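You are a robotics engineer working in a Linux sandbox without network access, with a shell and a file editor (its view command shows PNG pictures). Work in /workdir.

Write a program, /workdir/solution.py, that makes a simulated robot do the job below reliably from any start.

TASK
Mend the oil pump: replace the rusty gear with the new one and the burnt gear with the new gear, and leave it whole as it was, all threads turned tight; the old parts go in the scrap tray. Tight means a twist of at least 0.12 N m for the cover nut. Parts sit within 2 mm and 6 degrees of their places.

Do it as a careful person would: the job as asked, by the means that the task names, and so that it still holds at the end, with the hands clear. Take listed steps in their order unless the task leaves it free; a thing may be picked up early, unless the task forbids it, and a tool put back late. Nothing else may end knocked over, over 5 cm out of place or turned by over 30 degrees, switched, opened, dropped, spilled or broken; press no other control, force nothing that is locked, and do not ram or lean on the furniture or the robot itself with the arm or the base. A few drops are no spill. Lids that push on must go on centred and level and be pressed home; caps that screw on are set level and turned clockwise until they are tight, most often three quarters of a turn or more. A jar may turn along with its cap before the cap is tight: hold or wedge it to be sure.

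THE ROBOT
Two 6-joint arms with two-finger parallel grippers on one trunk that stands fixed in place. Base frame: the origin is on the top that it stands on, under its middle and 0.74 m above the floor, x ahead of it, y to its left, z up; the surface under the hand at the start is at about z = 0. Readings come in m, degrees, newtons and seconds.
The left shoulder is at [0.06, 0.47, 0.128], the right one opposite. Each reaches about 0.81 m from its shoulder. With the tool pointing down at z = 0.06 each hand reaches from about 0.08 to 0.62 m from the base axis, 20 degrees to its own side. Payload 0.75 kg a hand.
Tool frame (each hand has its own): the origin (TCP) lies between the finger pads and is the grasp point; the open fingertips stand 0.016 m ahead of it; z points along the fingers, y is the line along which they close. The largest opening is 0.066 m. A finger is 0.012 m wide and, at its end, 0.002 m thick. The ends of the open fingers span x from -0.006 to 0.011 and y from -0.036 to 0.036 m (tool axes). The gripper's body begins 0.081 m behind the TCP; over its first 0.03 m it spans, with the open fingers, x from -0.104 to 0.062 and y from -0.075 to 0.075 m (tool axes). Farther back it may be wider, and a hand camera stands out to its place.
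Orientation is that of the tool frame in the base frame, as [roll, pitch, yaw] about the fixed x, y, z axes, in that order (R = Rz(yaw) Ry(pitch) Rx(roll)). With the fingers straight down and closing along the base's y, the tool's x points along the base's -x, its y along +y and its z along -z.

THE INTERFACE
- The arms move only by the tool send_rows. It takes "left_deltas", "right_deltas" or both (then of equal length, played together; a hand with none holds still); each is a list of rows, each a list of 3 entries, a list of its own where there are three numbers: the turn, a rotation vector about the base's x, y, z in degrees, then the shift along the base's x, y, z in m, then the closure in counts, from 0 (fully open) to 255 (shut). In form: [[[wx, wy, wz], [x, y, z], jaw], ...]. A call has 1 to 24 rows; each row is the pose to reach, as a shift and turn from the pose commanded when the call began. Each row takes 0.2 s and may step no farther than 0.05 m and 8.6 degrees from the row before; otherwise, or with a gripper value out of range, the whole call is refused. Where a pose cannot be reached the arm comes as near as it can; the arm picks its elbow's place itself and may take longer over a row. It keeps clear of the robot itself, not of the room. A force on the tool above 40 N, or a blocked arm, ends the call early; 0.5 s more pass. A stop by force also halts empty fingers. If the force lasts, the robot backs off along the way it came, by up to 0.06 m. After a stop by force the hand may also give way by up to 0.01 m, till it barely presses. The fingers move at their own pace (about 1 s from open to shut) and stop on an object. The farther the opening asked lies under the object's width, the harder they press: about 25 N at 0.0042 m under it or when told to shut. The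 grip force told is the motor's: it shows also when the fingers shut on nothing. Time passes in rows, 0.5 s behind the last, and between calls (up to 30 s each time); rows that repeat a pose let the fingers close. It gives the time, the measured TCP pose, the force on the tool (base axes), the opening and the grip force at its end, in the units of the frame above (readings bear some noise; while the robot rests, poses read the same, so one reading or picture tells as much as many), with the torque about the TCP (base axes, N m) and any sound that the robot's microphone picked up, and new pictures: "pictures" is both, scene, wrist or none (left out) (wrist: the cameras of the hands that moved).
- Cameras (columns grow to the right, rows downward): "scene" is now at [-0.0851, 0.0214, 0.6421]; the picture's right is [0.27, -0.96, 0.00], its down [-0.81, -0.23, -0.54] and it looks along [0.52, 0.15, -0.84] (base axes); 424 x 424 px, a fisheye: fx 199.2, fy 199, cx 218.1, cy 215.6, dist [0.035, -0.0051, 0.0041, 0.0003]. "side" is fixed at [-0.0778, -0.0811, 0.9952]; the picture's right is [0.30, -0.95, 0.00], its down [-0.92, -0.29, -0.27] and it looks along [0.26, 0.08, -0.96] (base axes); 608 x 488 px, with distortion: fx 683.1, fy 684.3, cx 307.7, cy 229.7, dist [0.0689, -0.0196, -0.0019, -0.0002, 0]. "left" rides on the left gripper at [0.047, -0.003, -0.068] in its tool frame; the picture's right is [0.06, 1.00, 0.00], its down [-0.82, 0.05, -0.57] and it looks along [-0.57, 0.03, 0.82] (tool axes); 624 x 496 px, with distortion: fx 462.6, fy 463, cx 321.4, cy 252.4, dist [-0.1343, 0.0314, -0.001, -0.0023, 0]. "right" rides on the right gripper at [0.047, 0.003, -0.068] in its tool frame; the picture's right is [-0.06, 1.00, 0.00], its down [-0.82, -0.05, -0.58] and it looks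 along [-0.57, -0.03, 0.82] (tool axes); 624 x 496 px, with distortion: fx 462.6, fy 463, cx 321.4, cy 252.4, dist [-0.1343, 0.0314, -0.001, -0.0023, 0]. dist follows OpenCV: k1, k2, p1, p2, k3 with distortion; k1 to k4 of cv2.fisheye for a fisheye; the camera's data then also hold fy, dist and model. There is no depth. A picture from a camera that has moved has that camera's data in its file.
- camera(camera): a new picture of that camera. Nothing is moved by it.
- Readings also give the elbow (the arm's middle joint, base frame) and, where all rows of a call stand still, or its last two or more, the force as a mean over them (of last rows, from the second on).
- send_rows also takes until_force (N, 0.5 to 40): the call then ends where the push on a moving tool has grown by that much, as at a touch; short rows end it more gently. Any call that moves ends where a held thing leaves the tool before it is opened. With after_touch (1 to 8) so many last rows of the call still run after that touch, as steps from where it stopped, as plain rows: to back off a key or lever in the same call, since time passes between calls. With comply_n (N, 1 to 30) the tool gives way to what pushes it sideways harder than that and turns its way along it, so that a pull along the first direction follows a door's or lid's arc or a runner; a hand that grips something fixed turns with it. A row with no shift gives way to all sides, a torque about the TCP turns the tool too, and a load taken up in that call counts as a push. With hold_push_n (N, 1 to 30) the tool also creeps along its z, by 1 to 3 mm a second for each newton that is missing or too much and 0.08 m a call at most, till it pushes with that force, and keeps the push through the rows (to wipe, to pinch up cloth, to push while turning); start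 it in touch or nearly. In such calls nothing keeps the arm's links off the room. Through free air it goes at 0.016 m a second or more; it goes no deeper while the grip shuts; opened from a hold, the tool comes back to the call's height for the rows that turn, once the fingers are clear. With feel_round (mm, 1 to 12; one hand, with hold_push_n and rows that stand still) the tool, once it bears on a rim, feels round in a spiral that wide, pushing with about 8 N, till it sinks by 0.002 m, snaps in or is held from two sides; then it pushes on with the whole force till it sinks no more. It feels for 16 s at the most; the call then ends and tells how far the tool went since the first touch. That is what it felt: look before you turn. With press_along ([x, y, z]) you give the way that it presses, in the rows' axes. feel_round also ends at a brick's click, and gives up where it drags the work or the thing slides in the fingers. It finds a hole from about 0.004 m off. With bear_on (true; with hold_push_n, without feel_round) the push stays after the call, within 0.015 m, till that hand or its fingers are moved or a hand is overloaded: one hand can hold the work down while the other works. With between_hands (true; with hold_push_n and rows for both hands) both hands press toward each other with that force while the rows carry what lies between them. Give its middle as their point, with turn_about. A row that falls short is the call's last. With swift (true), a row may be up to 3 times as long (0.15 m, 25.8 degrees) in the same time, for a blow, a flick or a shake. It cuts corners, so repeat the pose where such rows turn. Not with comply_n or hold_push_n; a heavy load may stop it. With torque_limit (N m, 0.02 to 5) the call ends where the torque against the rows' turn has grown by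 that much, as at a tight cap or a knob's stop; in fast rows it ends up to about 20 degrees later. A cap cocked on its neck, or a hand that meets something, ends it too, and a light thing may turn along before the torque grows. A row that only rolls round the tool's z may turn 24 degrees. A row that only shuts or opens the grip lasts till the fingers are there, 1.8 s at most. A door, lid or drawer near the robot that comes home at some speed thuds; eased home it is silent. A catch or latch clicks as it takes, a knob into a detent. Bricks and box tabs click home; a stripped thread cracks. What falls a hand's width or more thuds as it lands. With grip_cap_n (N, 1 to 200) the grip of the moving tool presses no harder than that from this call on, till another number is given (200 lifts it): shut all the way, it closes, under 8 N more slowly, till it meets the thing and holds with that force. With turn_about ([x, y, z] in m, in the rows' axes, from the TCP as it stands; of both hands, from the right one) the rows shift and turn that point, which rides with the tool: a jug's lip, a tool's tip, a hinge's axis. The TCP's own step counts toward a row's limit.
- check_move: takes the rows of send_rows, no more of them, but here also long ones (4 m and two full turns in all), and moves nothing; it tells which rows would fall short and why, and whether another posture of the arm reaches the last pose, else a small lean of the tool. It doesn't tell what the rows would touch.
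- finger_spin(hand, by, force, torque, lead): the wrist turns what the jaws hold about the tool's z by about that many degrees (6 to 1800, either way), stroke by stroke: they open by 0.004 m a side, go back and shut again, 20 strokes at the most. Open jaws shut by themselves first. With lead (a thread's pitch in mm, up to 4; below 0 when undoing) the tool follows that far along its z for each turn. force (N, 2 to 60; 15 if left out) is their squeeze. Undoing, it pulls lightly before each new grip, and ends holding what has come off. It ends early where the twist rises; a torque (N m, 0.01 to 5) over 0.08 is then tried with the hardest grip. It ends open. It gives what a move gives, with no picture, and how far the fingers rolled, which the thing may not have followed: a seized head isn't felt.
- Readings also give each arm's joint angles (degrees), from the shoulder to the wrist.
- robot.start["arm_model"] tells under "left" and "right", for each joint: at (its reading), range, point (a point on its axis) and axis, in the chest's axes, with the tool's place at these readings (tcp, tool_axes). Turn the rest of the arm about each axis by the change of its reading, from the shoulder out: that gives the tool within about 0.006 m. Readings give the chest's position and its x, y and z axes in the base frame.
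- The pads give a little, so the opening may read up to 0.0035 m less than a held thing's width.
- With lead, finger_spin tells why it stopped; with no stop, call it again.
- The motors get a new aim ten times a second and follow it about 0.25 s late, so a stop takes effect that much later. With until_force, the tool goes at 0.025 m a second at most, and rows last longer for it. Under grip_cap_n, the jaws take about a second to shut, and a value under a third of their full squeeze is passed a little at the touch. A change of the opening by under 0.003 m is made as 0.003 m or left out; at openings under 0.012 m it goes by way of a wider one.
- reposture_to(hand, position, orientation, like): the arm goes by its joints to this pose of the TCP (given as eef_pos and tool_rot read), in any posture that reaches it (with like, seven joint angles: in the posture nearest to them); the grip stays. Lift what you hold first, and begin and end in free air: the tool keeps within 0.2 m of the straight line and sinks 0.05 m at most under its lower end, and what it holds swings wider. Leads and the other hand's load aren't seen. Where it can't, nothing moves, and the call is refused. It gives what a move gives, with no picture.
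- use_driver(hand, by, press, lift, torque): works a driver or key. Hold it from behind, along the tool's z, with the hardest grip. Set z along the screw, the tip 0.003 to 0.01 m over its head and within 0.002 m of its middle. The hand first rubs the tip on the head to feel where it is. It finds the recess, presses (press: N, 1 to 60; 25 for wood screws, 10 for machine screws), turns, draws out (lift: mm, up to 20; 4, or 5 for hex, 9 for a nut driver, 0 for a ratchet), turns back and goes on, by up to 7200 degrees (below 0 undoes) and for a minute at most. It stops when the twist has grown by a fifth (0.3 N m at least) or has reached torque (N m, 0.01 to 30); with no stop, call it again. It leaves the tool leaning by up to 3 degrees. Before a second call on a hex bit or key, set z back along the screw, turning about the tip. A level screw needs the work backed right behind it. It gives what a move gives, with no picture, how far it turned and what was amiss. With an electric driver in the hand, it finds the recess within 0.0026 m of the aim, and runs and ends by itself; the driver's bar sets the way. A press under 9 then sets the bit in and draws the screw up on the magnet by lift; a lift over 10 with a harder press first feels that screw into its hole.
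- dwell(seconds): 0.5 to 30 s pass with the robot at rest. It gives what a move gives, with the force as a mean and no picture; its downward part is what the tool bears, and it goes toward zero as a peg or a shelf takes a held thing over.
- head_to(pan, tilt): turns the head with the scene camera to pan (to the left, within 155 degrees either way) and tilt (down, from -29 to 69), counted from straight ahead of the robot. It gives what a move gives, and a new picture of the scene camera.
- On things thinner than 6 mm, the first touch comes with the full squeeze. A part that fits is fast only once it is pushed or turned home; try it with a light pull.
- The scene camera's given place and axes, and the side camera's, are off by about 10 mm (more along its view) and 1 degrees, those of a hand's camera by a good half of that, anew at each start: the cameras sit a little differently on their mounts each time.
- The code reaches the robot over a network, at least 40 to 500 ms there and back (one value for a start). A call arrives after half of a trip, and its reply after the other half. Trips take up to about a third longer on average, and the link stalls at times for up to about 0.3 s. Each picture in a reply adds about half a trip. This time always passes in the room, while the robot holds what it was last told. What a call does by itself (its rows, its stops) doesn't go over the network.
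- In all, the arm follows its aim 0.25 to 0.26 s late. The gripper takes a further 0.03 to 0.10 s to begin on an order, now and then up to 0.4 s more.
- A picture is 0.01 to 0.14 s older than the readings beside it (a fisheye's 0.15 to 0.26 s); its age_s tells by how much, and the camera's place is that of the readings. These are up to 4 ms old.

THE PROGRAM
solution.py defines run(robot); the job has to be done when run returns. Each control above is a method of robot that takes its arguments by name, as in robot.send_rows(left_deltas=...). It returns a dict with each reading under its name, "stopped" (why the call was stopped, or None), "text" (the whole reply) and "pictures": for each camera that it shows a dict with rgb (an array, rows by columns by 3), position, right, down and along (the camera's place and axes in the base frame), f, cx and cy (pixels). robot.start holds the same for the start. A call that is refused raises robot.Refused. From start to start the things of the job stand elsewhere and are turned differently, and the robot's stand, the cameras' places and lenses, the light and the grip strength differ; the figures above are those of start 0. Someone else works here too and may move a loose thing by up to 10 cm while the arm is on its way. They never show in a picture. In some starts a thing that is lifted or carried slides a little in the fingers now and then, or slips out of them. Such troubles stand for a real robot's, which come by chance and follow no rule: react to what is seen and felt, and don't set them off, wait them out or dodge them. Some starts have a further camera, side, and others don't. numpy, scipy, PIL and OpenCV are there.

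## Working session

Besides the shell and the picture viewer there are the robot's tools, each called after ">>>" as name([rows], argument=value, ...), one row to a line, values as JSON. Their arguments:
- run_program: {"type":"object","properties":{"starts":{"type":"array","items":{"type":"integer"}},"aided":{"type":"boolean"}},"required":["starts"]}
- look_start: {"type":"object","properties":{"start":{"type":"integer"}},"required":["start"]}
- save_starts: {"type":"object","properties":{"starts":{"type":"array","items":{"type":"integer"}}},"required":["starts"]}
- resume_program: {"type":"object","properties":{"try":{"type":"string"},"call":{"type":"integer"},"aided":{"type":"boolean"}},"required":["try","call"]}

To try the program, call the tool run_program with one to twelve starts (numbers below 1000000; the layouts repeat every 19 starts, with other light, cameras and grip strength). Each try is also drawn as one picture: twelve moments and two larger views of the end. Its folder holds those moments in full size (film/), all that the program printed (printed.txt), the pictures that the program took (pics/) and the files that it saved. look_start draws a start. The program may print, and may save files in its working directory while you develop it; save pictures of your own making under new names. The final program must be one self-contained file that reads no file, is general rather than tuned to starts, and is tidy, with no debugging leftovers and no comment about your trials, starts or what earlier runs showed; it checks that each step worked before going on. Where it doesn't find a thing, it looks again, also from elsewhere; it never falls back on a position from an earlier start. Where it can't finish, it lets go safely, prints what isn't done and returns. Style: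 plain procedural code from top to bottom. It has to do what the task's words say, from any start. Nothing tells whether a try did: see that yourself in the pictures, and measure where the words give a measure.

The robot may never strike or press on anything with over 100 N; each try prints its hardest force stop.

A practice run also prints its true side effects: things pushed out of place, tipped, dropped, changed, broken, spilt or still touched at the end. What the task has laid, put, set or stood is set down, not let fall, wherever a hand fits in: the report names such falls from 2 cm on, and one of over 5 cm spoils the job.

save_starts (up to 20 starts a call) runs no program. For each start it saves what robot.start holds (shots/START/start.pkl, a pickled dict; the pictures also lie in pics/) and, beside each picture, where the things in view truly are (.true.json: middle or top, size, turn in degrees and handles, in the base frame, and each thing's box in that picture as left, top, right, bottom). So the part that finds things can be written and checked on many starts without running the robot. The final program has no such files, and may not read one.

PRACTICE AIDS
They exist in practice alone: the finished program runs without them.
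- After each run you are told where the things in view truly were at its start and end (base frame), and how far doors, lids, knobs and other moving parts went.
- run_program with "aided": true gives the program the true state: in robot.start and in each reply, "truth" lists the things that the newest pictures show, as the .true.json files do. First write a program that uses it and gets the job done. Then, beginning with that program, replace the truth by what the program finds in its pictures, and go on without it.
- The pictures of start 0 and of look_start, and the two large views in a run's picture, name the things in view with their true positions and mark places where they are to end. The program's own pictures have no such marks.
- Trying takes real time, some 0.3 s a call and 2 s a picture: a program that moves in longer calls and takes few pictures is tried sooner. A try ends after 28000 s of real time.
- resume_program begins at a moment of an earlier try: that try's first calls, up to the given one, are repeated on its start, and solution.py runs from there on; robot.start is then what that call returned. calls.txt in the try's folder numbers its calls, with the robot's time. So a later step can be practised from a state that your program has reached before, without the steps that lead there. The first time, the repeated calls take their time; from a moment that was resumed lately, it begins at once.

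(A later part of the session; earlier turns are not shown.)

```bash
cd /workdir && cat src/45_room.py src/50_calib.py
```

```text
# ---------------------------------------------------------------- keeping clear of things
# The arm is a set of balls (x, y, z, radius); the room is a dict of convex solids.

HAND_BALLS = np.array([[-2, -43, -105, 32], [-2, 0, -105, 34], [-2, 43, -105, 32], [-81, 0, -115, 32], [-48, 0, -118, 18],
                       [50, 0, -80, 14], [-5, 0, -160, 32], [0, 0, -204, 32]]) * MM
FINGER_BALLS = np.array([[1, 1, 13, 3], [6.5, 1, 13, 3], [-2, 5, 2, 5], [7, 5, 2, 5], [1, 7, -10, 11], [0, 12, -25, 16],
                         [0, 19, -45, 22], [2, 20, -65, 24]]) * MM
SHOULDER = np.array([0.06, -0.47, 0.0])
ROOMY = 10 * MM


def solid(points, margin):
    return dict(points=points, planes=np.unique(ConvexHull(points).equations.round(5), axis=0), margin=margin)


def robot_solids():
    return {"pole foot": solid(post((0, 0), 54 * MM, 0, 60 * MM), 6 * MM),
            "pole collar": solid(post((0, 0), 35 * MM, 0, 100 * MM), 6 * MM),
            "pole": solid(np.vstack([ring((-0.005, 0), 20 * MM, 0.08, 12), ring((-0.06, 0), 30 * MM, 0.55, 12)]), 10 * MM),
            "base plate": solid(post(SHOULDER, 107 * MM, 0, 12 * MM), 3 * MM),
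            "base": solid(post(SHOULDER, 67 * MM, 0, 78 * MM), 5 * MM),
            "shoulder": solid(post(SHOULDER, 52 * MM, 0, 190 * MM), 8 * MM),
            "left base": solid(post(SHOULDER * [1, -1, 1], 107 * MM, 0, 190 * MM), 5 * MM)}


def balls(arm, q, gap):
    tool, changes = tool_at(arm, q), q + arm["offsets"] - arm["zero"]
    fingers = FINGER_BALLS + [0, gap / 2, 0, 0]
    hand = np.vstack([fingers, fingers * [1, -1, 1, 1], HAND_BALLS, arm["load"]])
    upper_arm = turn(arm["axes"][0] * changes[0]) @ turn(arm["axes"][1] * changes[1]) @ (arm["points"][2] - arm["points"][1])
    forearm = np.linspace(arm["points"][1] + upper_arm, apply(tool, -WRIST * Z), 7)
    return np.r_[np.c_[apply(tool, hand[:, :3]), hand[:, 3]], np.c_[forearm, np.full(7, 32 * MM)]]


def clearance(arm, q, gap=None, ignore=()):
    """How much room the arm and its load have at these joint readings, beyond each solid's margin."""
    bulk = balls(arm, q, arm["gap"] if gap is None else gap)
    least = (bulk[:, 2] - bulk[:, 3]).min() if "bench" not in ignore else np.inf
    for name, thing in arm["room"].items():
        if name not in ignore:
            apart = (bulk[:, :3] @ thing["planes"][:, :3].T + thing["planes"][:, 3]).max(1)
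            least = min(least, (apart - bulk[:, 3]).min() - thing["margin"])
    return least


def room_at(arm, goal, gap=None, ignore=()):
    """The clearance at a pose of the tool; far below zero where that is out of reach."""
    q = joints_for(arm, goal)
    return -1.0 if q is None else clearance(arm, q, gap, ignore)


def polar_pose(bearing, reach, height, swivel=0.0, lean=0.0):
    return hand_pose(SHOULDER + reach * heading(bearing * DEG) + height * Z, (bearing + swivel) * DEG, lean * DEG)


def route(arm, goal):
    """The joint readings at the corners of a free way to the goal; None if there is none."""
    begin, end, start = arm["q"], joints_for(arm, goal), tool_at(arm)
    if end is None:
        return None
    need = min(ROOMY, clearance(arm, begin) - 1 * MM, clearance(arm, end) - 1 * MM)

    def free(a, b):
        return all(within_limits(arm, q) and clearance(arm, q) >= need for q in line(arm, a, b))

    if free(begin, end):
        return [end]
    stops = [polar_pose(bearing, reach, height) for bearing in (0, 30, 55, 80) for reach in (0.2, 0.32) for height in (0.16, 0.24)]
    for here, there in ((start, goal), (goal, start)):
        for height in (0.03, 0.07, 0.13):
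            place = here[:3, 3] + height * Z
            stops += [pose(place, here[:3, :3]), pose(place, there[:3, :3]), hand_pose(place, hand_yaw(here))]
    corners = [q for q in (joints_for(arm, stop) for stop in stops) if q is not None and clearance(arm, q) >= need]
    corners = np.array([begin, end, *corners])
    costs = np.linalg.norm((corners[:, None] - corners[None]) * [1, 1, 1, 0.5, 0.5, 0.25], axis=2) + 0.15
    checked = set()
    while True:
        before = dijkstra(costs, indices=1, return_predecessors=True)[1]
        if before[0] < 0:
            return None
        way = [0]
        while way[-1] != 1:
            way.append(before[way[-1]])
        for a, b in zip(way, way[1:]):
            if (a, b) not in checked and not free(corners[a], corners[b]):
                costs[a, b] = costs[b, a] = np.inf
                break
            checked.add((a, b))
        else:
            return list(corners[way[1:]])


def try_travel(arm, goal):
    """Moves the tool to a pose round all that is known to be in the way; False, and no move, if there is no way."""
    corners = route(arm, goal) if room_at(arm, goal) >= 0 else None
    for q in corners or ():
        follow(arm, q)
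    return corners is not None


def travel(arm, goal):
    if not try_travel(arm, goal):
        raise Stuck("there is no free way for the arm")


# ---------------------------------------------------------------- calibration against the pump and the fingers

def brass_spots(view):
    """Middles and areas of the brass patches in a picture."""
    red, green, blue = cv2.split(cv2.GaussianBlur(view["smooth"], (0, 0), 0.7) + 5)
    mask = ((blue < 0.6 * red) & (green > 0.52 * red) & (blue < 0.78 * green) & (red > 45)).astype(np.uint8)
    mask = cv2.morphologyEx(mask, cv2.MORPH_CLOSE, np.ones((5, 5)))
    spots = []
    for contour in cv2.findContours(mask, cv2.RETR_EXTERNAL, cv2.CHAIN_APPROX_NONE)[0]:
        moments = cv2.moments(cv2.convexHull(contour))
        if moments["m00"] > 60:
            spots.append([moments["m10"] / moments["m00"], moments["m01"] / moments["m00"], moments["m00"]])
    return np.reshape(spots, (-1, 3))


def spot_pump(view):
    """The pump's pose from the triangle of its nuts, confirmed by its edges; None if it is not in the picture."""
    spots = brass_spots(view)
    places = on_level(view, spots[:, :2], 0.064) if len(spots) else []
    nuts = np.c_[STUDS, np.full(3, 0.064)]
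    best = None
    for trio in itertools.permutations(range(len(spots)), 3):
        a, b, c = places[list(trio)]
        sides = np.linalg.norm([a - b, a - c, b - c], axis=1) / [0.094, 0.086, 0.086]
        if np.abs(sides - 1).max() > 0.25 or np.cross(b - a, c - a)[2] < 0:
            continue
        yaw = np.arctan2(*(a - b)[1::-1]) - np.pi / 2
        guess = flat_pose(*((a + b + c) / 3 + 0.006 * heading(yaw))[:2], 0, yaw)
        change = least_squares(lambda d: np.r_[(project(view, apply(nudged(guess, d), nuts)) - spots[list(trio), :2]).ravel(),
                                               d[2] / 0.02, d[3:5] / 0.08], np.zeros(6)).x
        found = fit([view], closed_pump_shape, nudged(guess, change), [0.02] * 3 + [0.1] * 3, (16, 12, 8, 5, 3, 3))
        if found["share"] > 0.7 and found["count"] > 100 and (best is None or found["count"] > best["count"]):
            best = found
    return best


def measure_fingers(arm, views):
    """Notes the tool's pose before the camera, from the fingers' edges in the mean of pictures with one opening."""
    bare = make_view(dict(views[0], rgb=np.mean([view["rgb"] for view in views], 0)), np.eye(4))
    shape, guess = finger_shape(views[0]["gap"]), inverse(arm["mount"])
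    best, contrast = None, 0.0
    for depth in np.arange(-15, 16, 3) * MM:
        start = shifted(guess, depth * Z)
        start = shifted(start, slide(bare, shape, start, 70))
        found = fit([bare], shape, guess, [0.01] * 3 + [0.012] * 3, (10, 6, 3, 3), start)
        steps = edge_profiles(bare, shape, found["pose"], 1)[3]
        if found["share"] > 0.85 and steps.max(1).mean() > contrast:
            best, contrast = found, steps.max(1).mean()
    if best is not None:
        arm["finger_sights"].append(best)
    return best is not None


def root(information, floor):
    """Weights for a measured pose, whose errors are at least those of the floor."""
    spread = np.linalg.inv(information + 1e-3 * np.eye(6)) + np.diag(np.square(floor))
    return np.linalg.cholesky(np.linalg.inv(spread)).T


def note_pump(arm, view, found):
    arm["pump_sights"].append((view["q"], inverse(view["pose"]) @ found["pose"],
                               root(found["information"], [0.15 * MM] * 3 + [0.08 * DEG] * 3)))


def calibrate(arm, pump):
    """Fits the joints' offsets, the camera's mount and the pump's pose to all that was seen; gives the pump's pose."""
    fingers = [(found["pose"], root(found["information"], [0.15 * MM] * 3 + [0.2 * DEG] * 3))
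               for found in arm["finger_sights"]]
    spread = np.r_[np.full(5, 2.5 * DEG), 3 * MM, np.full(3, 6 * MM), np.full(3, 0.6 * DEG), 1, 1, 10]

    def adopt(values):
        arm["offsets"], arm["rise"] = np.r_[0, values[:5]], values[5]
        arm["mount"] = nudged(arm["told_mount"], values[6:12])
        return flat_pose(pump[0, 3] + values[12], pump[1, 3] + values[13], 0, yaw_of(pump) + values[14])

    def misses(values):
        trial, parts = adopt(values), [values / spread]
        for q, seen, weights in arm["pump_sights"]:
            parts.append(weights @ difference(inverse(tool_at(arm, q) @ arm["mount"] @ seen) @ trial, np.eye(4)))
        for seen, weights in fingers:
            parts.append(weights @ difference(inverse(arm["mount"] @ seen), np.eye(4)))
        return np.concatenate(parts)

    start = np.r_[arm["offsets"][1:], arm["rise"], difference(arm["mount"], arm["told_mount"]), 0, 0, 0]
    result = least_squares(misses, start, x_scale=np.minimum(spread, 0.02), loss="soft_l1", f_scale=2.5)
    arm["misfit"] = np.sqrt(np.mean(result.fun[15:] ** 2))
    return adopt(result.x)


def calibrate_at_pump(arm, pump):
    """Looks at the pump from many sides, which tells the arm's errors and the pump's true pose."""
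    views = []
    for yaw, back, height, lean in ((-60, 10, 150, 0), (-30, 30, 140, 0), (0, 0, 140, -14), (0, 50, 130, 8), (30, 30, 160, 0),
                                    (55, 0, 140, 18), (70, 30, 140, 0), (100, 10, 140, 12), (130, 0, 140, 0), (180, 10, 140, 0)):
        goal = hand_pose(pump[:3, 3] - back * MM * heading(yaw * DEG) + height * MM * Z, yaw * DEG, lean * DEG)
        if room_at(arm, goal) < ROOMY or not try_travel(arm, goal):
            continue
        views.append(look(arm))
        start = shifted(pump, slide(views[-1], closed_pump_shape, pump, 30))
        found = fit(views[-1:], closed_pump_shape, pump, [0.01] * 3 + [0.05] * 3, (10, 6, 4, 3), start)
        trace("calib", yaw, difference(found["pose"], pump) * [1e3, 1e3, 1e3, 57, 57, 57], found["share"], found["count"])
        if found["share"] > 0.65 and found["count"] > 70:
            note_pump(arm, views[-1], found)
            pump = calibrate(arm, pump)
    trace("calibrated", np.degrees(arm["offsets"]), arm["rise"], arm["mount"][:3, 3] * 1e3, pump[:2, 3], yaw_of(pump) / DEG, arm["misfit"])
    if len(arm["pump_sights"]) < 4:
        raise Stuck("the pump could not be measured")
    return pump, views
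```

```bash
cd /workdir && cat src/52_map.py src/55_survey.py src/57_parts.py
```

```text
# ---------------------------------------------------------------- a map of the bench

CELL = 3 * MM
CELLS = np.mgrid[-0.06:0.72:CELL, -0.63:0.42:CELL, 0:1][..., 0].transpose(1, 2, 0)
TALL = ("leaflet", "pump", "pole foot", "pole collar", "pole", "base", "left base")
TRAY_HALVES, TRAY_RIM, TRAY_FLOOR = np.array([85, 60]) * MM, 28 * MM, 4 * MM


def mat_colour(views):
    """The mat's red, green and blue, as shares of its green."""
    red, green, blue = np.vstack([view["smooth"][::4, ::4].reshape(-1, 3) for view in views]).T
    teal = (red < 0.88 * green) & (blue > 0.88 * green) & (blue < 1.35 * green) & (green > 50)
    if teal.sum() < 1000:
        raise Stuck("the bench is not to be seen")
    return np.array([np.median(red[teal] / green[teal]), 1.0, np.median(blue[teal] / green[teal])])


def tints(view):
    """For each pixel, by how much it is redder and bluer than the mat."""
    logs = np.log(cv2.GaussianBlur(view["smooth"], (0, 0), 0.8) / view["mat"] + 5)
    return logs[..., ::2] - logs[..., 1:2]


def stuffs(tint):
    """What each pixel or cell is made of, to judge by its tint."""
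    red, blue = tint[..., 0], tint[..., 1]
    return dict(mat=(np.abs(red) < 0.13) & (np.abs(blue) < 0.1), red=red > 0.8,
                steel=(red > 0.14) & (red < 0.62) & (blue > -0.25), yellow=(red > 0.3) & (red < 0.8) & (blue < -0.28))


def screen(arm, view, names):
    """A mask of the fingers, their load and the named solids."""
    rows, columns = view["hidden"].shape
    ways = rays(view, np.mgrid[2:columns:4, 2:rows:4].reshape(2, -1).T - 0.5)
    hit = np.zeros(len(ways), bool)
    for planes in (arm["room"][name]["planes"] for name in names if name in arm["room"]):
        slopes = ways @ planes[:, :3].T + 1e-12
        meets = (3 * MM - planes @ view["pose"][:, 3]) / slopes
        hit |= np.where(slopes < 0, meets, 0).max(1) < np.where(slopes > 0, meets, np.inf).min(1)
    mask = cv2.resize(hit.reshape(-1, len(range(2, rows, 4))).T.astype(np.uint8), (columns, rows)) | view["hidden"]
    for ball in arm["load"]:
        cover_up(view, mask, apply(view["tool"], ball[:3] + ball[3] * np.r_[np.eye(3), -np.eye(3)]))
    return mask


def bench_map(arm, views, height):
    """What each cell at this height is made of, by the median of the views that show it."""
    cells, layers = CELLS + height * Z, []
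    for view in views:
        pixels, eye = project(view, cells), view["pose"][:3, 3]
        far = np.linalg.norm(cells - eye, axis=-1)
        seen = (pixels > 1).all(-1) & (pixels < np.array(view["hidden"].shape[::-1]) - 2).all(-1)
        seen &= ((cells - eye) @ view["pose"][:3, 2] > 0.6 * far) & (eye[2] > 0.45 * far)
        seen &= sample(screen(arm, view, TALL), pixels) == 0
        layers.append(np.where(seen[..., None], sample(tints(view), pixels), np.inf))
    layers = np.sort(layers, 0)
    count = np.isfinite(layers).sum(0)
    middle = np.take_along_axis(layers, (np.maximum(count - 1, 0) // 2)[None], 0)[0]
    return stuffs(np.where(count > 0, middle, np.nan))


def footprint(points, margin=0.0):
    """The cells under a convex thing."""
    mask = np.zeros(CELLS.shape[:2], np.uint8)
    hull = cv2.convexHull(((points[:, :2] - CELLS[0, 0, :2]) / CELL)[:, ::-1].round().astype(np.int32))
    cv2.fillConvexPoly(mask, hull, 1)
    return depth_in(mask == 0) <= margin


def depth_in(mask):
    """For each cell, how far it lies inside the mask."""
    return cv2.distanceTransform(mask.astype(np.uint8), cv2.DIST_L2, 5) * CELL


def largest_patch(mask):
    """The pose, long side along x, and the half sides of the rectangle round a mask's largest patch."""
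    mask = cv2.morphologyEx(mask.astype(np.uint8), cv2.MORPH_OPEN, np.ones((3, 3)))
    _, labels, stats, _ = cv2.connectedComponentsWithStats(cv2.dilate(mask, np.ones((5, 5))))
    if len(stats) < 2:
        return None, np.zeros(2)
    points = CELLS[(labels == 1 + stats[1:, 4].argmax()) & (mask > 0)][:, :2]
    centre, sides, angle = cv2.minAreaRect((points / MM).astype(np.float32))
    yaw = (angle + 90 * (sides[1] > sides[0])) * DEG
    return flat_pose(centre[0] * MM, centre[1] * MM, 0, yaw), (np.sort(sides)[::-1] * MM + CELL) / 2


def block(frame, halves, height):
    return apply(frame, np.vstack([box((0, 0), *halves, z) for z in (0, height)]))


def peaks(depth, least, apart):
    """The places of a map's peaks, highest first."""
    depth, places = depth.copy(), []
    while depth.max() > least:
        top = CELLS.reshape(-1, 3)[depth.argmax()]
        near = np.linalg.norm(CELLS - top, axis=-1) < apart
        places.append(CELLS[near & (depth > 0.8 * depth.max())].mean(0))
        depth[near] = 0
    return places


def steel_lumps(arm, made_of):
    """Places in the open where a lump of steel as large as a gear lies."""
    steel = made_of["steel"].copy()
    for name in ("leaflet", "plate", "pole foot", "base plate", "tray", "cover"):
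        if name in arm["room"]:
            steel &= ~footprint(arm["room"][name]["points"], 3 * MM)
    lump = cv2.blur(steel.astype(np.float32), (27, 27)) < 0.4
    in_reach = np.linalg.norm(CELLS - SHOULDER, axis=-1) < 0.66
    return peaks(depth_in(steel) * (lump & in_reach), 8.8 * MM, 35 * MM)


# ---------------------------------------------------------------- finding the things on the bench

LOOKOUTS = ((-5, 0.18, -15), (-5, 0.34, -15), (20, 0.34, -15), (25, 0.18, -15), (45, 0.32, -15), (60, 0.18, -15),
            (95, 0.18, -15), (88, 0.33, -15), (66, 0.34, -15), (75, 0.48, 5))        # bearing, reach, lean


def tuck(arm):
    """Draws a hand straight back from whatever stands ahead, then to its own side."""
    side, (_, y, z) = np.sign(arm["points"][0, 1]), tool_at(arm)[:3, 3]
    glide(arm, hand_pose((0.24, y + 0.03 * side, np.clip(z, 0.235, 0.28)), 0))
    glide(arm, hand_pose((0.26, 0.47 * side, 0.24), 0))


def spot_leaflet(view):
    """The leaflet's pose from its white outline; None if it is not in the picture."""
    rim = along(LEAFLET_FACE, 35 * MM)[0]
    outward = unit(rim - LEAFLET_FACE.mean(0))
    places = np.mgrid[0.2:0.7:0.01, -0.35:0.35:0.01, 0:1].reshape(3, -1).T
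    best = (0.0, None)
    for yaw in np.arange(-32, 33, 4) * DEG:
        inside, outside = (sample(view["layers"]["white"], project(view, places[:, None] + (rim + step * outward) @ turn(yaw * Z).T))
                           for step in (-8 * MM, 14 * MM))
        scores = np.clip((inside - outside) / (inside + outside + 10), -0.2, 0.2).mean(1)
        best = max(best, (scores.max(), flat_pose(*places[scores.argmax()], yaw)), key=lambda entry: entry[0])
    if best[0] < 0.1:
        return None
    found = fit([view], leaflet_shape, best[1], [0.02, 0.02, 0.01, 0.02, 0.02, 0.1], (6, 4, 3))
    trace("leaflet", best[0], found["share"])
    return flat_pose(*found["pose"][:2, 3], 0, yaw_of(found["pose"]))


def find_leaflet(robot):
    for pan, tilt in ((-5, 50), (15, 60), (-25, 60)):
        picture = robot.head_to(pan=pan, tilt=tilt)["pictures"]["scene"]
        leaflet = spot_leaflet(make_view(picture, camera_pose(picture)))
        if leaflet is not None:
            return leaflet
    return None


def survey(arm):
    """Pictures of the whole bench within reach."""
    views = []
    for bearing, reach, lean in LOOKOUTS:
        goals = (polar_pose(bearing, reach - back, 0.22, 0, lean) for back in (0, 0.04, 0.08))
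        if any(room_at(arm, goal) > 15 * MM and try_travel(arm, goal) for goal in goals):
            views.append(look(arm))
    return views


def note_pump_bulk(arm, pump):
    body = np.vstack([OUTLINE, OUTLINE + BOSS_TOP * Z, PORTS])
    arm["room"]["pump"] = solid(apply(pump, body), 2 * MM)
    arm["room"]["plate"] = solid(apply(pump, np.vstack([box((0, 0), 70 * MM, 85 * MM, z) for z in (0, 15 * MM)])), 2 * MM)


# ---------------------------------------------------------------- how a loose part lies

def gear_pieces():
    teeth = np.concatenate([gear_outline(z).reshape(10, 8, 3) for z in (GEAR_UNDER, GEAR_FACE)], 1)
    return [*teeth, post((0, 0), 13.5 * MM, GEAR_UNDER, GEAR_FACE), post((0, 0), SHAFT, 0.4 * MM, GEAR_TOP - 0.4 * MM)]


# pieces: convex parts of the body; middle: height of its middle; rests: the tilts at which it can lie;
# stuff: what it is made of; period: the turn after which it looks the same
GEAR = dict(shape=gear_shape, pieces=gear_pieces(), middle=22 * MM, size=32 * MM, rests=(39, 90, 128), stuff="steel", period=TOOTH)


def resting(kind, x, y, azimuth, tilt, spin):
    """The pose of a part that lies on the bench with its middle over x, y and its axis tilted toward azimuth."""
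    axes = turn(azimuth * Z) @ turn(tilt * Y) @ turn(spin * Z)
    lowest = (np.vstack(kind["pieces"]) @ axes[2]).min()
    return pose((x - kind["middle"] * axes[0, 2], y - kind["middle"] * axes[1, 2], -lowest), axes)


def evidence(arm, view, kind, place):
    """A small picture round a place: 1 where it shows the part's stuff, -1 where it shows the mat, else 0."""
    tint = tints(view)
    made_of = stuffs(tint)
    score = np.clip((tint[..., 0] - 0.13) / 0.08, -1, 1) * (screen(arm, view, (*TALL, "plate", "base plate", "cover")) == 0)
    score[(score > 0) & (made_of["red"] | (made_of["yellow"] != (kind["stuff"] == "yellow")))] = 0
    centre = project(view, place)
    scale = 1.5 * kind["size"] * view["f"] / np.linalg.norm(place - view["pose"][:3, 3]) / 64
    pixels = centre + (np.mgrid[0:128, 0:128].transpose(2, 1, 0) - 64) * scale
    inside = ((pixels >= 0) & (pixels < score.shape[::-1])).all(-1)
    return dict(view=view, centre=centre, scale=scale, pixels=pixels, score=sample(score.astype(np.float32), pixels) * inside)


def match(clues, kind, frame):
    """How much of the part's stuff, less the mat, lies within its outline at this pose, and that outline's area."""
    total, area, ends = 0.0, 0, np.cumsum([len(piece) for piece in kind["pieces"]])[:-1]
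    for clue in clues:
        pixels = (project(clue["view"], apply(frame, np.vstack(kind["pieces"]))) - clue["centre"]) / clue["scale"] + 64
        mask = np.zeros((128, 128), np.uint8)
        for piece in np.split((16 * pixels).astype(np.int32), ends):
            cv2.fillConvexPoly(mask, cv2.convexHull(piece), 1, shift=4)
        total, area = total + cv2.mean(clue["score"], mask)[0] * mask.sum(), area + int(mask.sum())
    return total, area


def climb(score, values, steps, rounds):
    """Pattern search for the values with the highest score."""
    best = score(values)
    for _ in range(rounds):
        for _ in range(4):
            before = best
            for step in (*np.diag(steps), *-np.diag(steps)):
                trial = score(values + step) if step.any() else best
                if trial > best:
                    best, values = trial, values + step
            if best == before:
                break
        steps = steps / 2
    return best, values


def centred(arm, views, kind, place):
    """The middle of the part's stuff near a place; None if there is too little of it."""
    for _ in range(3):
        points = []
        for clue in (evidence(arm, view, kind, place) for view in views):
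            near = (clue["score"] > 0.5) & (np.hypot(*(np.mgrid[0:128, 0:128] - 64)) < 56)
            if near.sum() > 350:
                points.append(on_level(clue["view"], [clue["pixels"][near].mean(0)], place[2])[0])
        if not points:
            return None
        place = np.mean(points, 0)
    return place


def standing_pose(views, kind, place):
    """The pose of a part that stands upright near a place, from its edges; None if it does not."""
    fits = []
    for spin in np.arange(3) * kind["period"] / 3:
        guess = flat_pose(place[0], place[1], 0, spin)
        start = shifted(guess, slide(views[0], kind["shape"], guess, 30))
        start = flat_pose(*on_level(views[0], project(views[0], [apply(start, kind["middle"] * Z)]), kind["middle"])[0, :2], 0, spin)
        fits.append(fit(views, kind["shape"], start, [0.004, 0.004, 0.0005, 0.002, 0.002, 0.3], glow=1))
    best = max(fits, key=lambda found: found["share"])
    trace("standing", best["share"], best["count"])
    return flat_pose(*best["pose"][:2, 3], 0, yaw_of(best["pose"])) if best["share"] > 0.7 and best["count"] > 40 else None


def lying_pose(arm, views, kind, place):
    """The pose of a part that has fallen over near a place, from its outlines; None if nothing there has its shape."""
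    clues = [evidence(arm, view, kind, place) for view in views]
    step = kind["size"] / 12

    def score(values):
        return match(clues, kind, resting(kind, *values))[0]

    tries = []
    for tilt in np.array(kind["rests"]) * DEG:
        starts = sorted((np.r_[place[:2], azimuth * DEG, tilt, spin * kind["period"]]
                         for azimuth in range(0, 360, 20) for spin in (0, 0.5)), key=score)
        first = starts[-1]
        other = next(values for values in starts[::-1] if abs(wrap(values[2] - first[2])) > 70 * DEG)
        tries += [climb(score, values, np.array([step, step, 10 * DEG, 0, kind["period"] / 4]), 2) for values in (first, other)]
    tries.sort(key=lambda entry: -entry[0])
    values = climb(score, tries[0][1], np.array([step / 2, step / 2, 4 * DEG, 3 * DEG, kind["period"] / 8]), 3)[1]
    total, area = match(clues, kind, resting(kind, *values))
    trace("lying", values[2:] / DEG, total / area, [(int(t[0]), int(t[1][3] / DEG)) for t in tries[:3]])
    return resting(kind, *values) if total > 0.55 * area else None
```

```bash
cd /workdir && cat src/dev.py tools/build.py tools/env.py exp/common.py exp/e10.py
```

```text
# ================= dev only
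import pickle, os, traceback
np.set_printoptions(precision=2, suppress=True, linewidth=220)
LOG = []
CALLS = [0]
def trace(*a):
    s = ' '.join(('%.3f' % x) if isinstance(x, (float, np.floating)) else str(x) for x in a)
    print('[%d|%d]' % (CALLS[0], len(LOG) - 1), s)
class Proxy:
    def __init__(s, r):
        s._r = r; s.start = r.start; s.Refused = r.Refused; s._log('start', {}, r.start)
    def _log(s, name, k, d):
        e = {a: b for a, b in d.items() if a != 'pictures'}
        e['pictures'] = {c: {**{a: b for a, b in p.items() if a != 'rgb'}, 'png': cv2.imencode('.jpg', p['rgb'], [cv2.IMWRITE_JPEG_QUALITY, 97, cv2.IMWRITE_JPEG_SAMPLING_FACTOR, cv2.IMWRITE_JPEG_SAMPLING_FACTOR_444])[1]} for c, p in (d.get('pictures') or {}).items()}
        e['tag'] = name; e['args'] = k; e['call'] = CALLS[0]; LOG.append(e)
    def __getattr__(s, name):
        def f(**k):
            d = getattr(s._r, name)(**k); CALLS[0] += 1; s._log(name, k, d); return d
        return f
CHECK = {}
def strip(x):
    if isinstance(x, dict): return {k: strip(v) for k, v in x.items() if k not in ('robot', 'pictures', 'rgb', 'smooth', 'layers', 'hidden')}
    if isinstance(x, list): return [strip(v) for v in x]
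    return x.copy() if isinstance(x, np.ndarray) else x
def checkpoint(name, job):
    CHECK[name] = (CALLS[0], strip(job)); trace('CHECKPOINT', name)
def restore(robot):
    CALLS[0], job = pickle.loads(__import__('base64').b64decode(STATE))
    job['arm']['robot'] = robot
    if 'rest' not in job['arm']: job['arm']['rest'] = job['arm']['aim'] - job['arm']['q'] - job['arm']['slack']
    take_reading(job['arm'], robot.start); return job
def state(arm, tag=''):
    r = arm['reply']; h = arm['hand']; t = tool_at(arm)
    trace(tag, 'tip', apply(t, TIP * Z) * 1e3, 'yaw %.1f tilt %.1f' % (hand_yaw(t) / DEG, 180 - tilt_of(t) / DEG), 'gap %.1f' % (arm['gap'] * 1e3), r[h + '_grip_force'], 'F', r[h + '_ft_force'], 'Mz', r[h + '_moment'][2], r['stopped'])
def extra(arm):
    keep = [l for l in arm['reply']['text'].split('\n') if not l.startswith(('left', 'right_', 'chest', 'head', 't:', 'right joints'))]
    trace('TEXT', ' / '.join(keep))
def run(robot):
    robot = Proxy(robot)
    try: main(robot)
    except Exception: traceback.print_exc(file=__import__('sys').stdout)
    finally:
        pickle.dump(LOG, open('log.pkl', 'wb')); pickle.dump(CHECK, open('check.pkl', 'wb'))
# build.py exp/x.py [run checkpoint]   -> solution.py (dev build)
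import sys,glob,pickle,base64
s=''.join(open(f).read() for f in sorted(glob.glob('/workdir/src/[0-9]*.py')))
s=s.replace('\ndef run(robot):','\ndef run_final(robot):')
s+=open('/workdir/src/dev.py').read()+open('/workdir/exp/common.py').read()+open(sys.argv[1]).read()
if len(sys.argv)>2:
    c=pickle.load(open(f'/workdir/runs/{sys.argv[2]}/check.pkl','rb'))[sys.argv[3]]
    s+='\nSTATE=%r\n'%base64.b64encode(pickle.dumps(c)); print('resume call',c[0])
open('/workdir/solution.py','w').write(s); compile(s,'solution.py','exec')
# dev: exec the src parts into this namespace, helpers for offline work on logs
import glob,pickle,sys
exec(''.join(open(f).read() for f in sorted(glob.glob('/workdir/src/[0-9]*.py'))))
np.set_printoptions(precision=2,suppress=True,linewidth=220)
def trace(*a): print(*[('%.3f'%x) if isinstance(x,(float,np.floating)) else x for x in a])
def state(*a): pass
def checkpoint(*a): pass
def load(r):
    L=pickle.load(open(f'/workdir/runs/{r}/log.pkl','rb'))
    for i,e in enumerate(L):
        if 'right_eef_pos' not in e: L[i]={**{k:v for k,v in L[i-1].items() if k not in('pictures','truth')},**e}
    return L
def check(r,name): return pickle.load(open(f'/workdir/runs/{r}/check.pkl','rb'))[name][1]
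def pic(e,c='right'):
    p=dict(e['pictures'][c]); p['rgb']=cv2.imdecode(p['png'],1); return p
def save(f,rgb): cv2.imwrite(f,np.ascontiguousarray(np.clip(rgb,0,255).astype(np.uint8)[...,::-1]))
def view_of(arm,e):
    arm.setdefault('mat',np.ones(3)); take_reading(arm,e); return place_view(arm,dict(pic(e,arm['hand']),q=arm['q'],gap=arm['gap']))
def montage(T,cols,f='/workdir/tmp/a.png',sc=1):
    T=[cv2.resize(t,None,fx=sc,fy=sc,interpolation=cv2.INTER_AREA if sc<1 else cv2.INTER_CUBIC) for t in T]
    h=max(t.shape[0] for t in T);w=max(t.shape[1] for t in T)
    W=np.zeros((h*((len(T)+cols-1)//cols),w*cols,3),np.uint8)
    for k,t in enumerate(T): W[h*(k//cols):h*(k//cols)+t.shape[0],w*(k%cols):w*(k%cols)+t.shape[1]]=np.clip(t,0,255)
    save(f,W)
def ortho(v,frame,z,x0,x1,y0,y1,res):
    Xg,Yg=np.meshgrid(np.arange(x1,x0,-res),np.arange(y1,y0,-res),indexing='ij')
    return sample(v['rgb'],project(v,apply(frame,np.stack([Xg,Yg,np.full_like(Xg,z)],-1))))
def overlay(v,shape,frame,sc=2,im=None):
    if im is None: im=cv2.resize(v['rgb'],None,fx=sc,fy=sc,interpolation=cv2.INTER_CUBIC)
    for p in edge_profiles(v,shape,frame,2)[1]: cv2.circle(im,tuple(((p+.5)*sc-.5).round().astype(int)),1,(0,255,0),-1)
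    return im
S6=np.array([1e3,1e3,1e3,57.3,57.3,57.3])
def views_of(arm,L,a,b): return [view_of(arm,L[i]) for i in range(a,min(b,len(L))) if 'right' in L[i]['pictures']]
def tr(arm,name):
    return [(t['centre'],t['yaw'],t['tilt']) for t in arm['reply'].get('truth',[]) if name in t['name'] and 'centre' in t]
def tip_pose(p,z,yaw=0,dx=0): return hand_pose(np.array((p[0],p[1],z+TIP))+dx*heading(yaw),yaw)
S6=np.array([1e3,1e3,1e3,57.3,57.3,57.3])
def main(robot):
    arm=make_arm(robot,'right'); left=make_arm(robot,'left')
    tuck(left); take_reading(arm,left['reply']); tuck(arm)
    leaflet=find_leaflet(robot); arm['room']['leaflet']=solid(apply(leaflet,LEAFLET),25*MM)
    T=LOG[-1]['truth']
    views=survey(arm)
    ok=measure_fingers(arm,views); arm['mount']=inverse(arm['finger_sights'][-1]['pose'])
    sights=[(spot_pump(place_view(arm,v)),v) for v in views]; sights=[s for s in sights if s[0]]
    trace('sights',len(views),[(round(s[0]['share'],2),s[0]['count']) for s in sights])
    for f,v in sights: note_pump(arm,v,f)
    pump=calibrate(arm,sights[0][0]['pose']); note_pump_bulk(arm,pump)
    f=fit([place_view(arm,v) for v in views],leaflet_shape,leaflet,[.02,.02,1e-4,1e-4,1e-4,.05],(40,25,15,8,5,3)); trace('leaf',f['share'],f['count'],difference(f['pose'],leaflet)*S6)
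    arm['room']['leaflet']=solid(apply(f['pose'],LEAFLET),12*MM)
    pump,more=calibrate_at_pump(arm,pump); note_pump_bulk(arm,pump)
    job=dict(arm=arm,pump=pump,leaflet=leaflet,truth=T); checkpoint('cal',job)
    c=np.array([t for t in T if t['name']=='pump cover'][0]['centre'])-[0.006,0,0]
    fix=pump@inverse(flat_pose(c[0],c[1]))
    for t in T:
        if t['name']!='new gear': continue
        g=apply(fix,t['centre']); g[2]=0; a0=np.arctan2(*(g-SHOULDER)[1::-1]); n=0
        for dy,back,h,lean in ((0,10,100,0),(-70,10,100,0),(70,10,100,0),(140,10,100,0),(-130,10,100,0),(35,0,100,-15),(-35,0,100,-15)):
            y=a0+dy*DEG; goal=hand_pose(g-back*MM*heading(y)+h*MM*Z,y,lean*DEG)
            if n<(5 if t['tilt']>5 else 2) and try_travel(arm,goal): look(arm); n+=1
        trace('gear',g,t['tilt'],t['yaw'],n)
    travel(arm,polar_pose(0,0.2,0.24))
```

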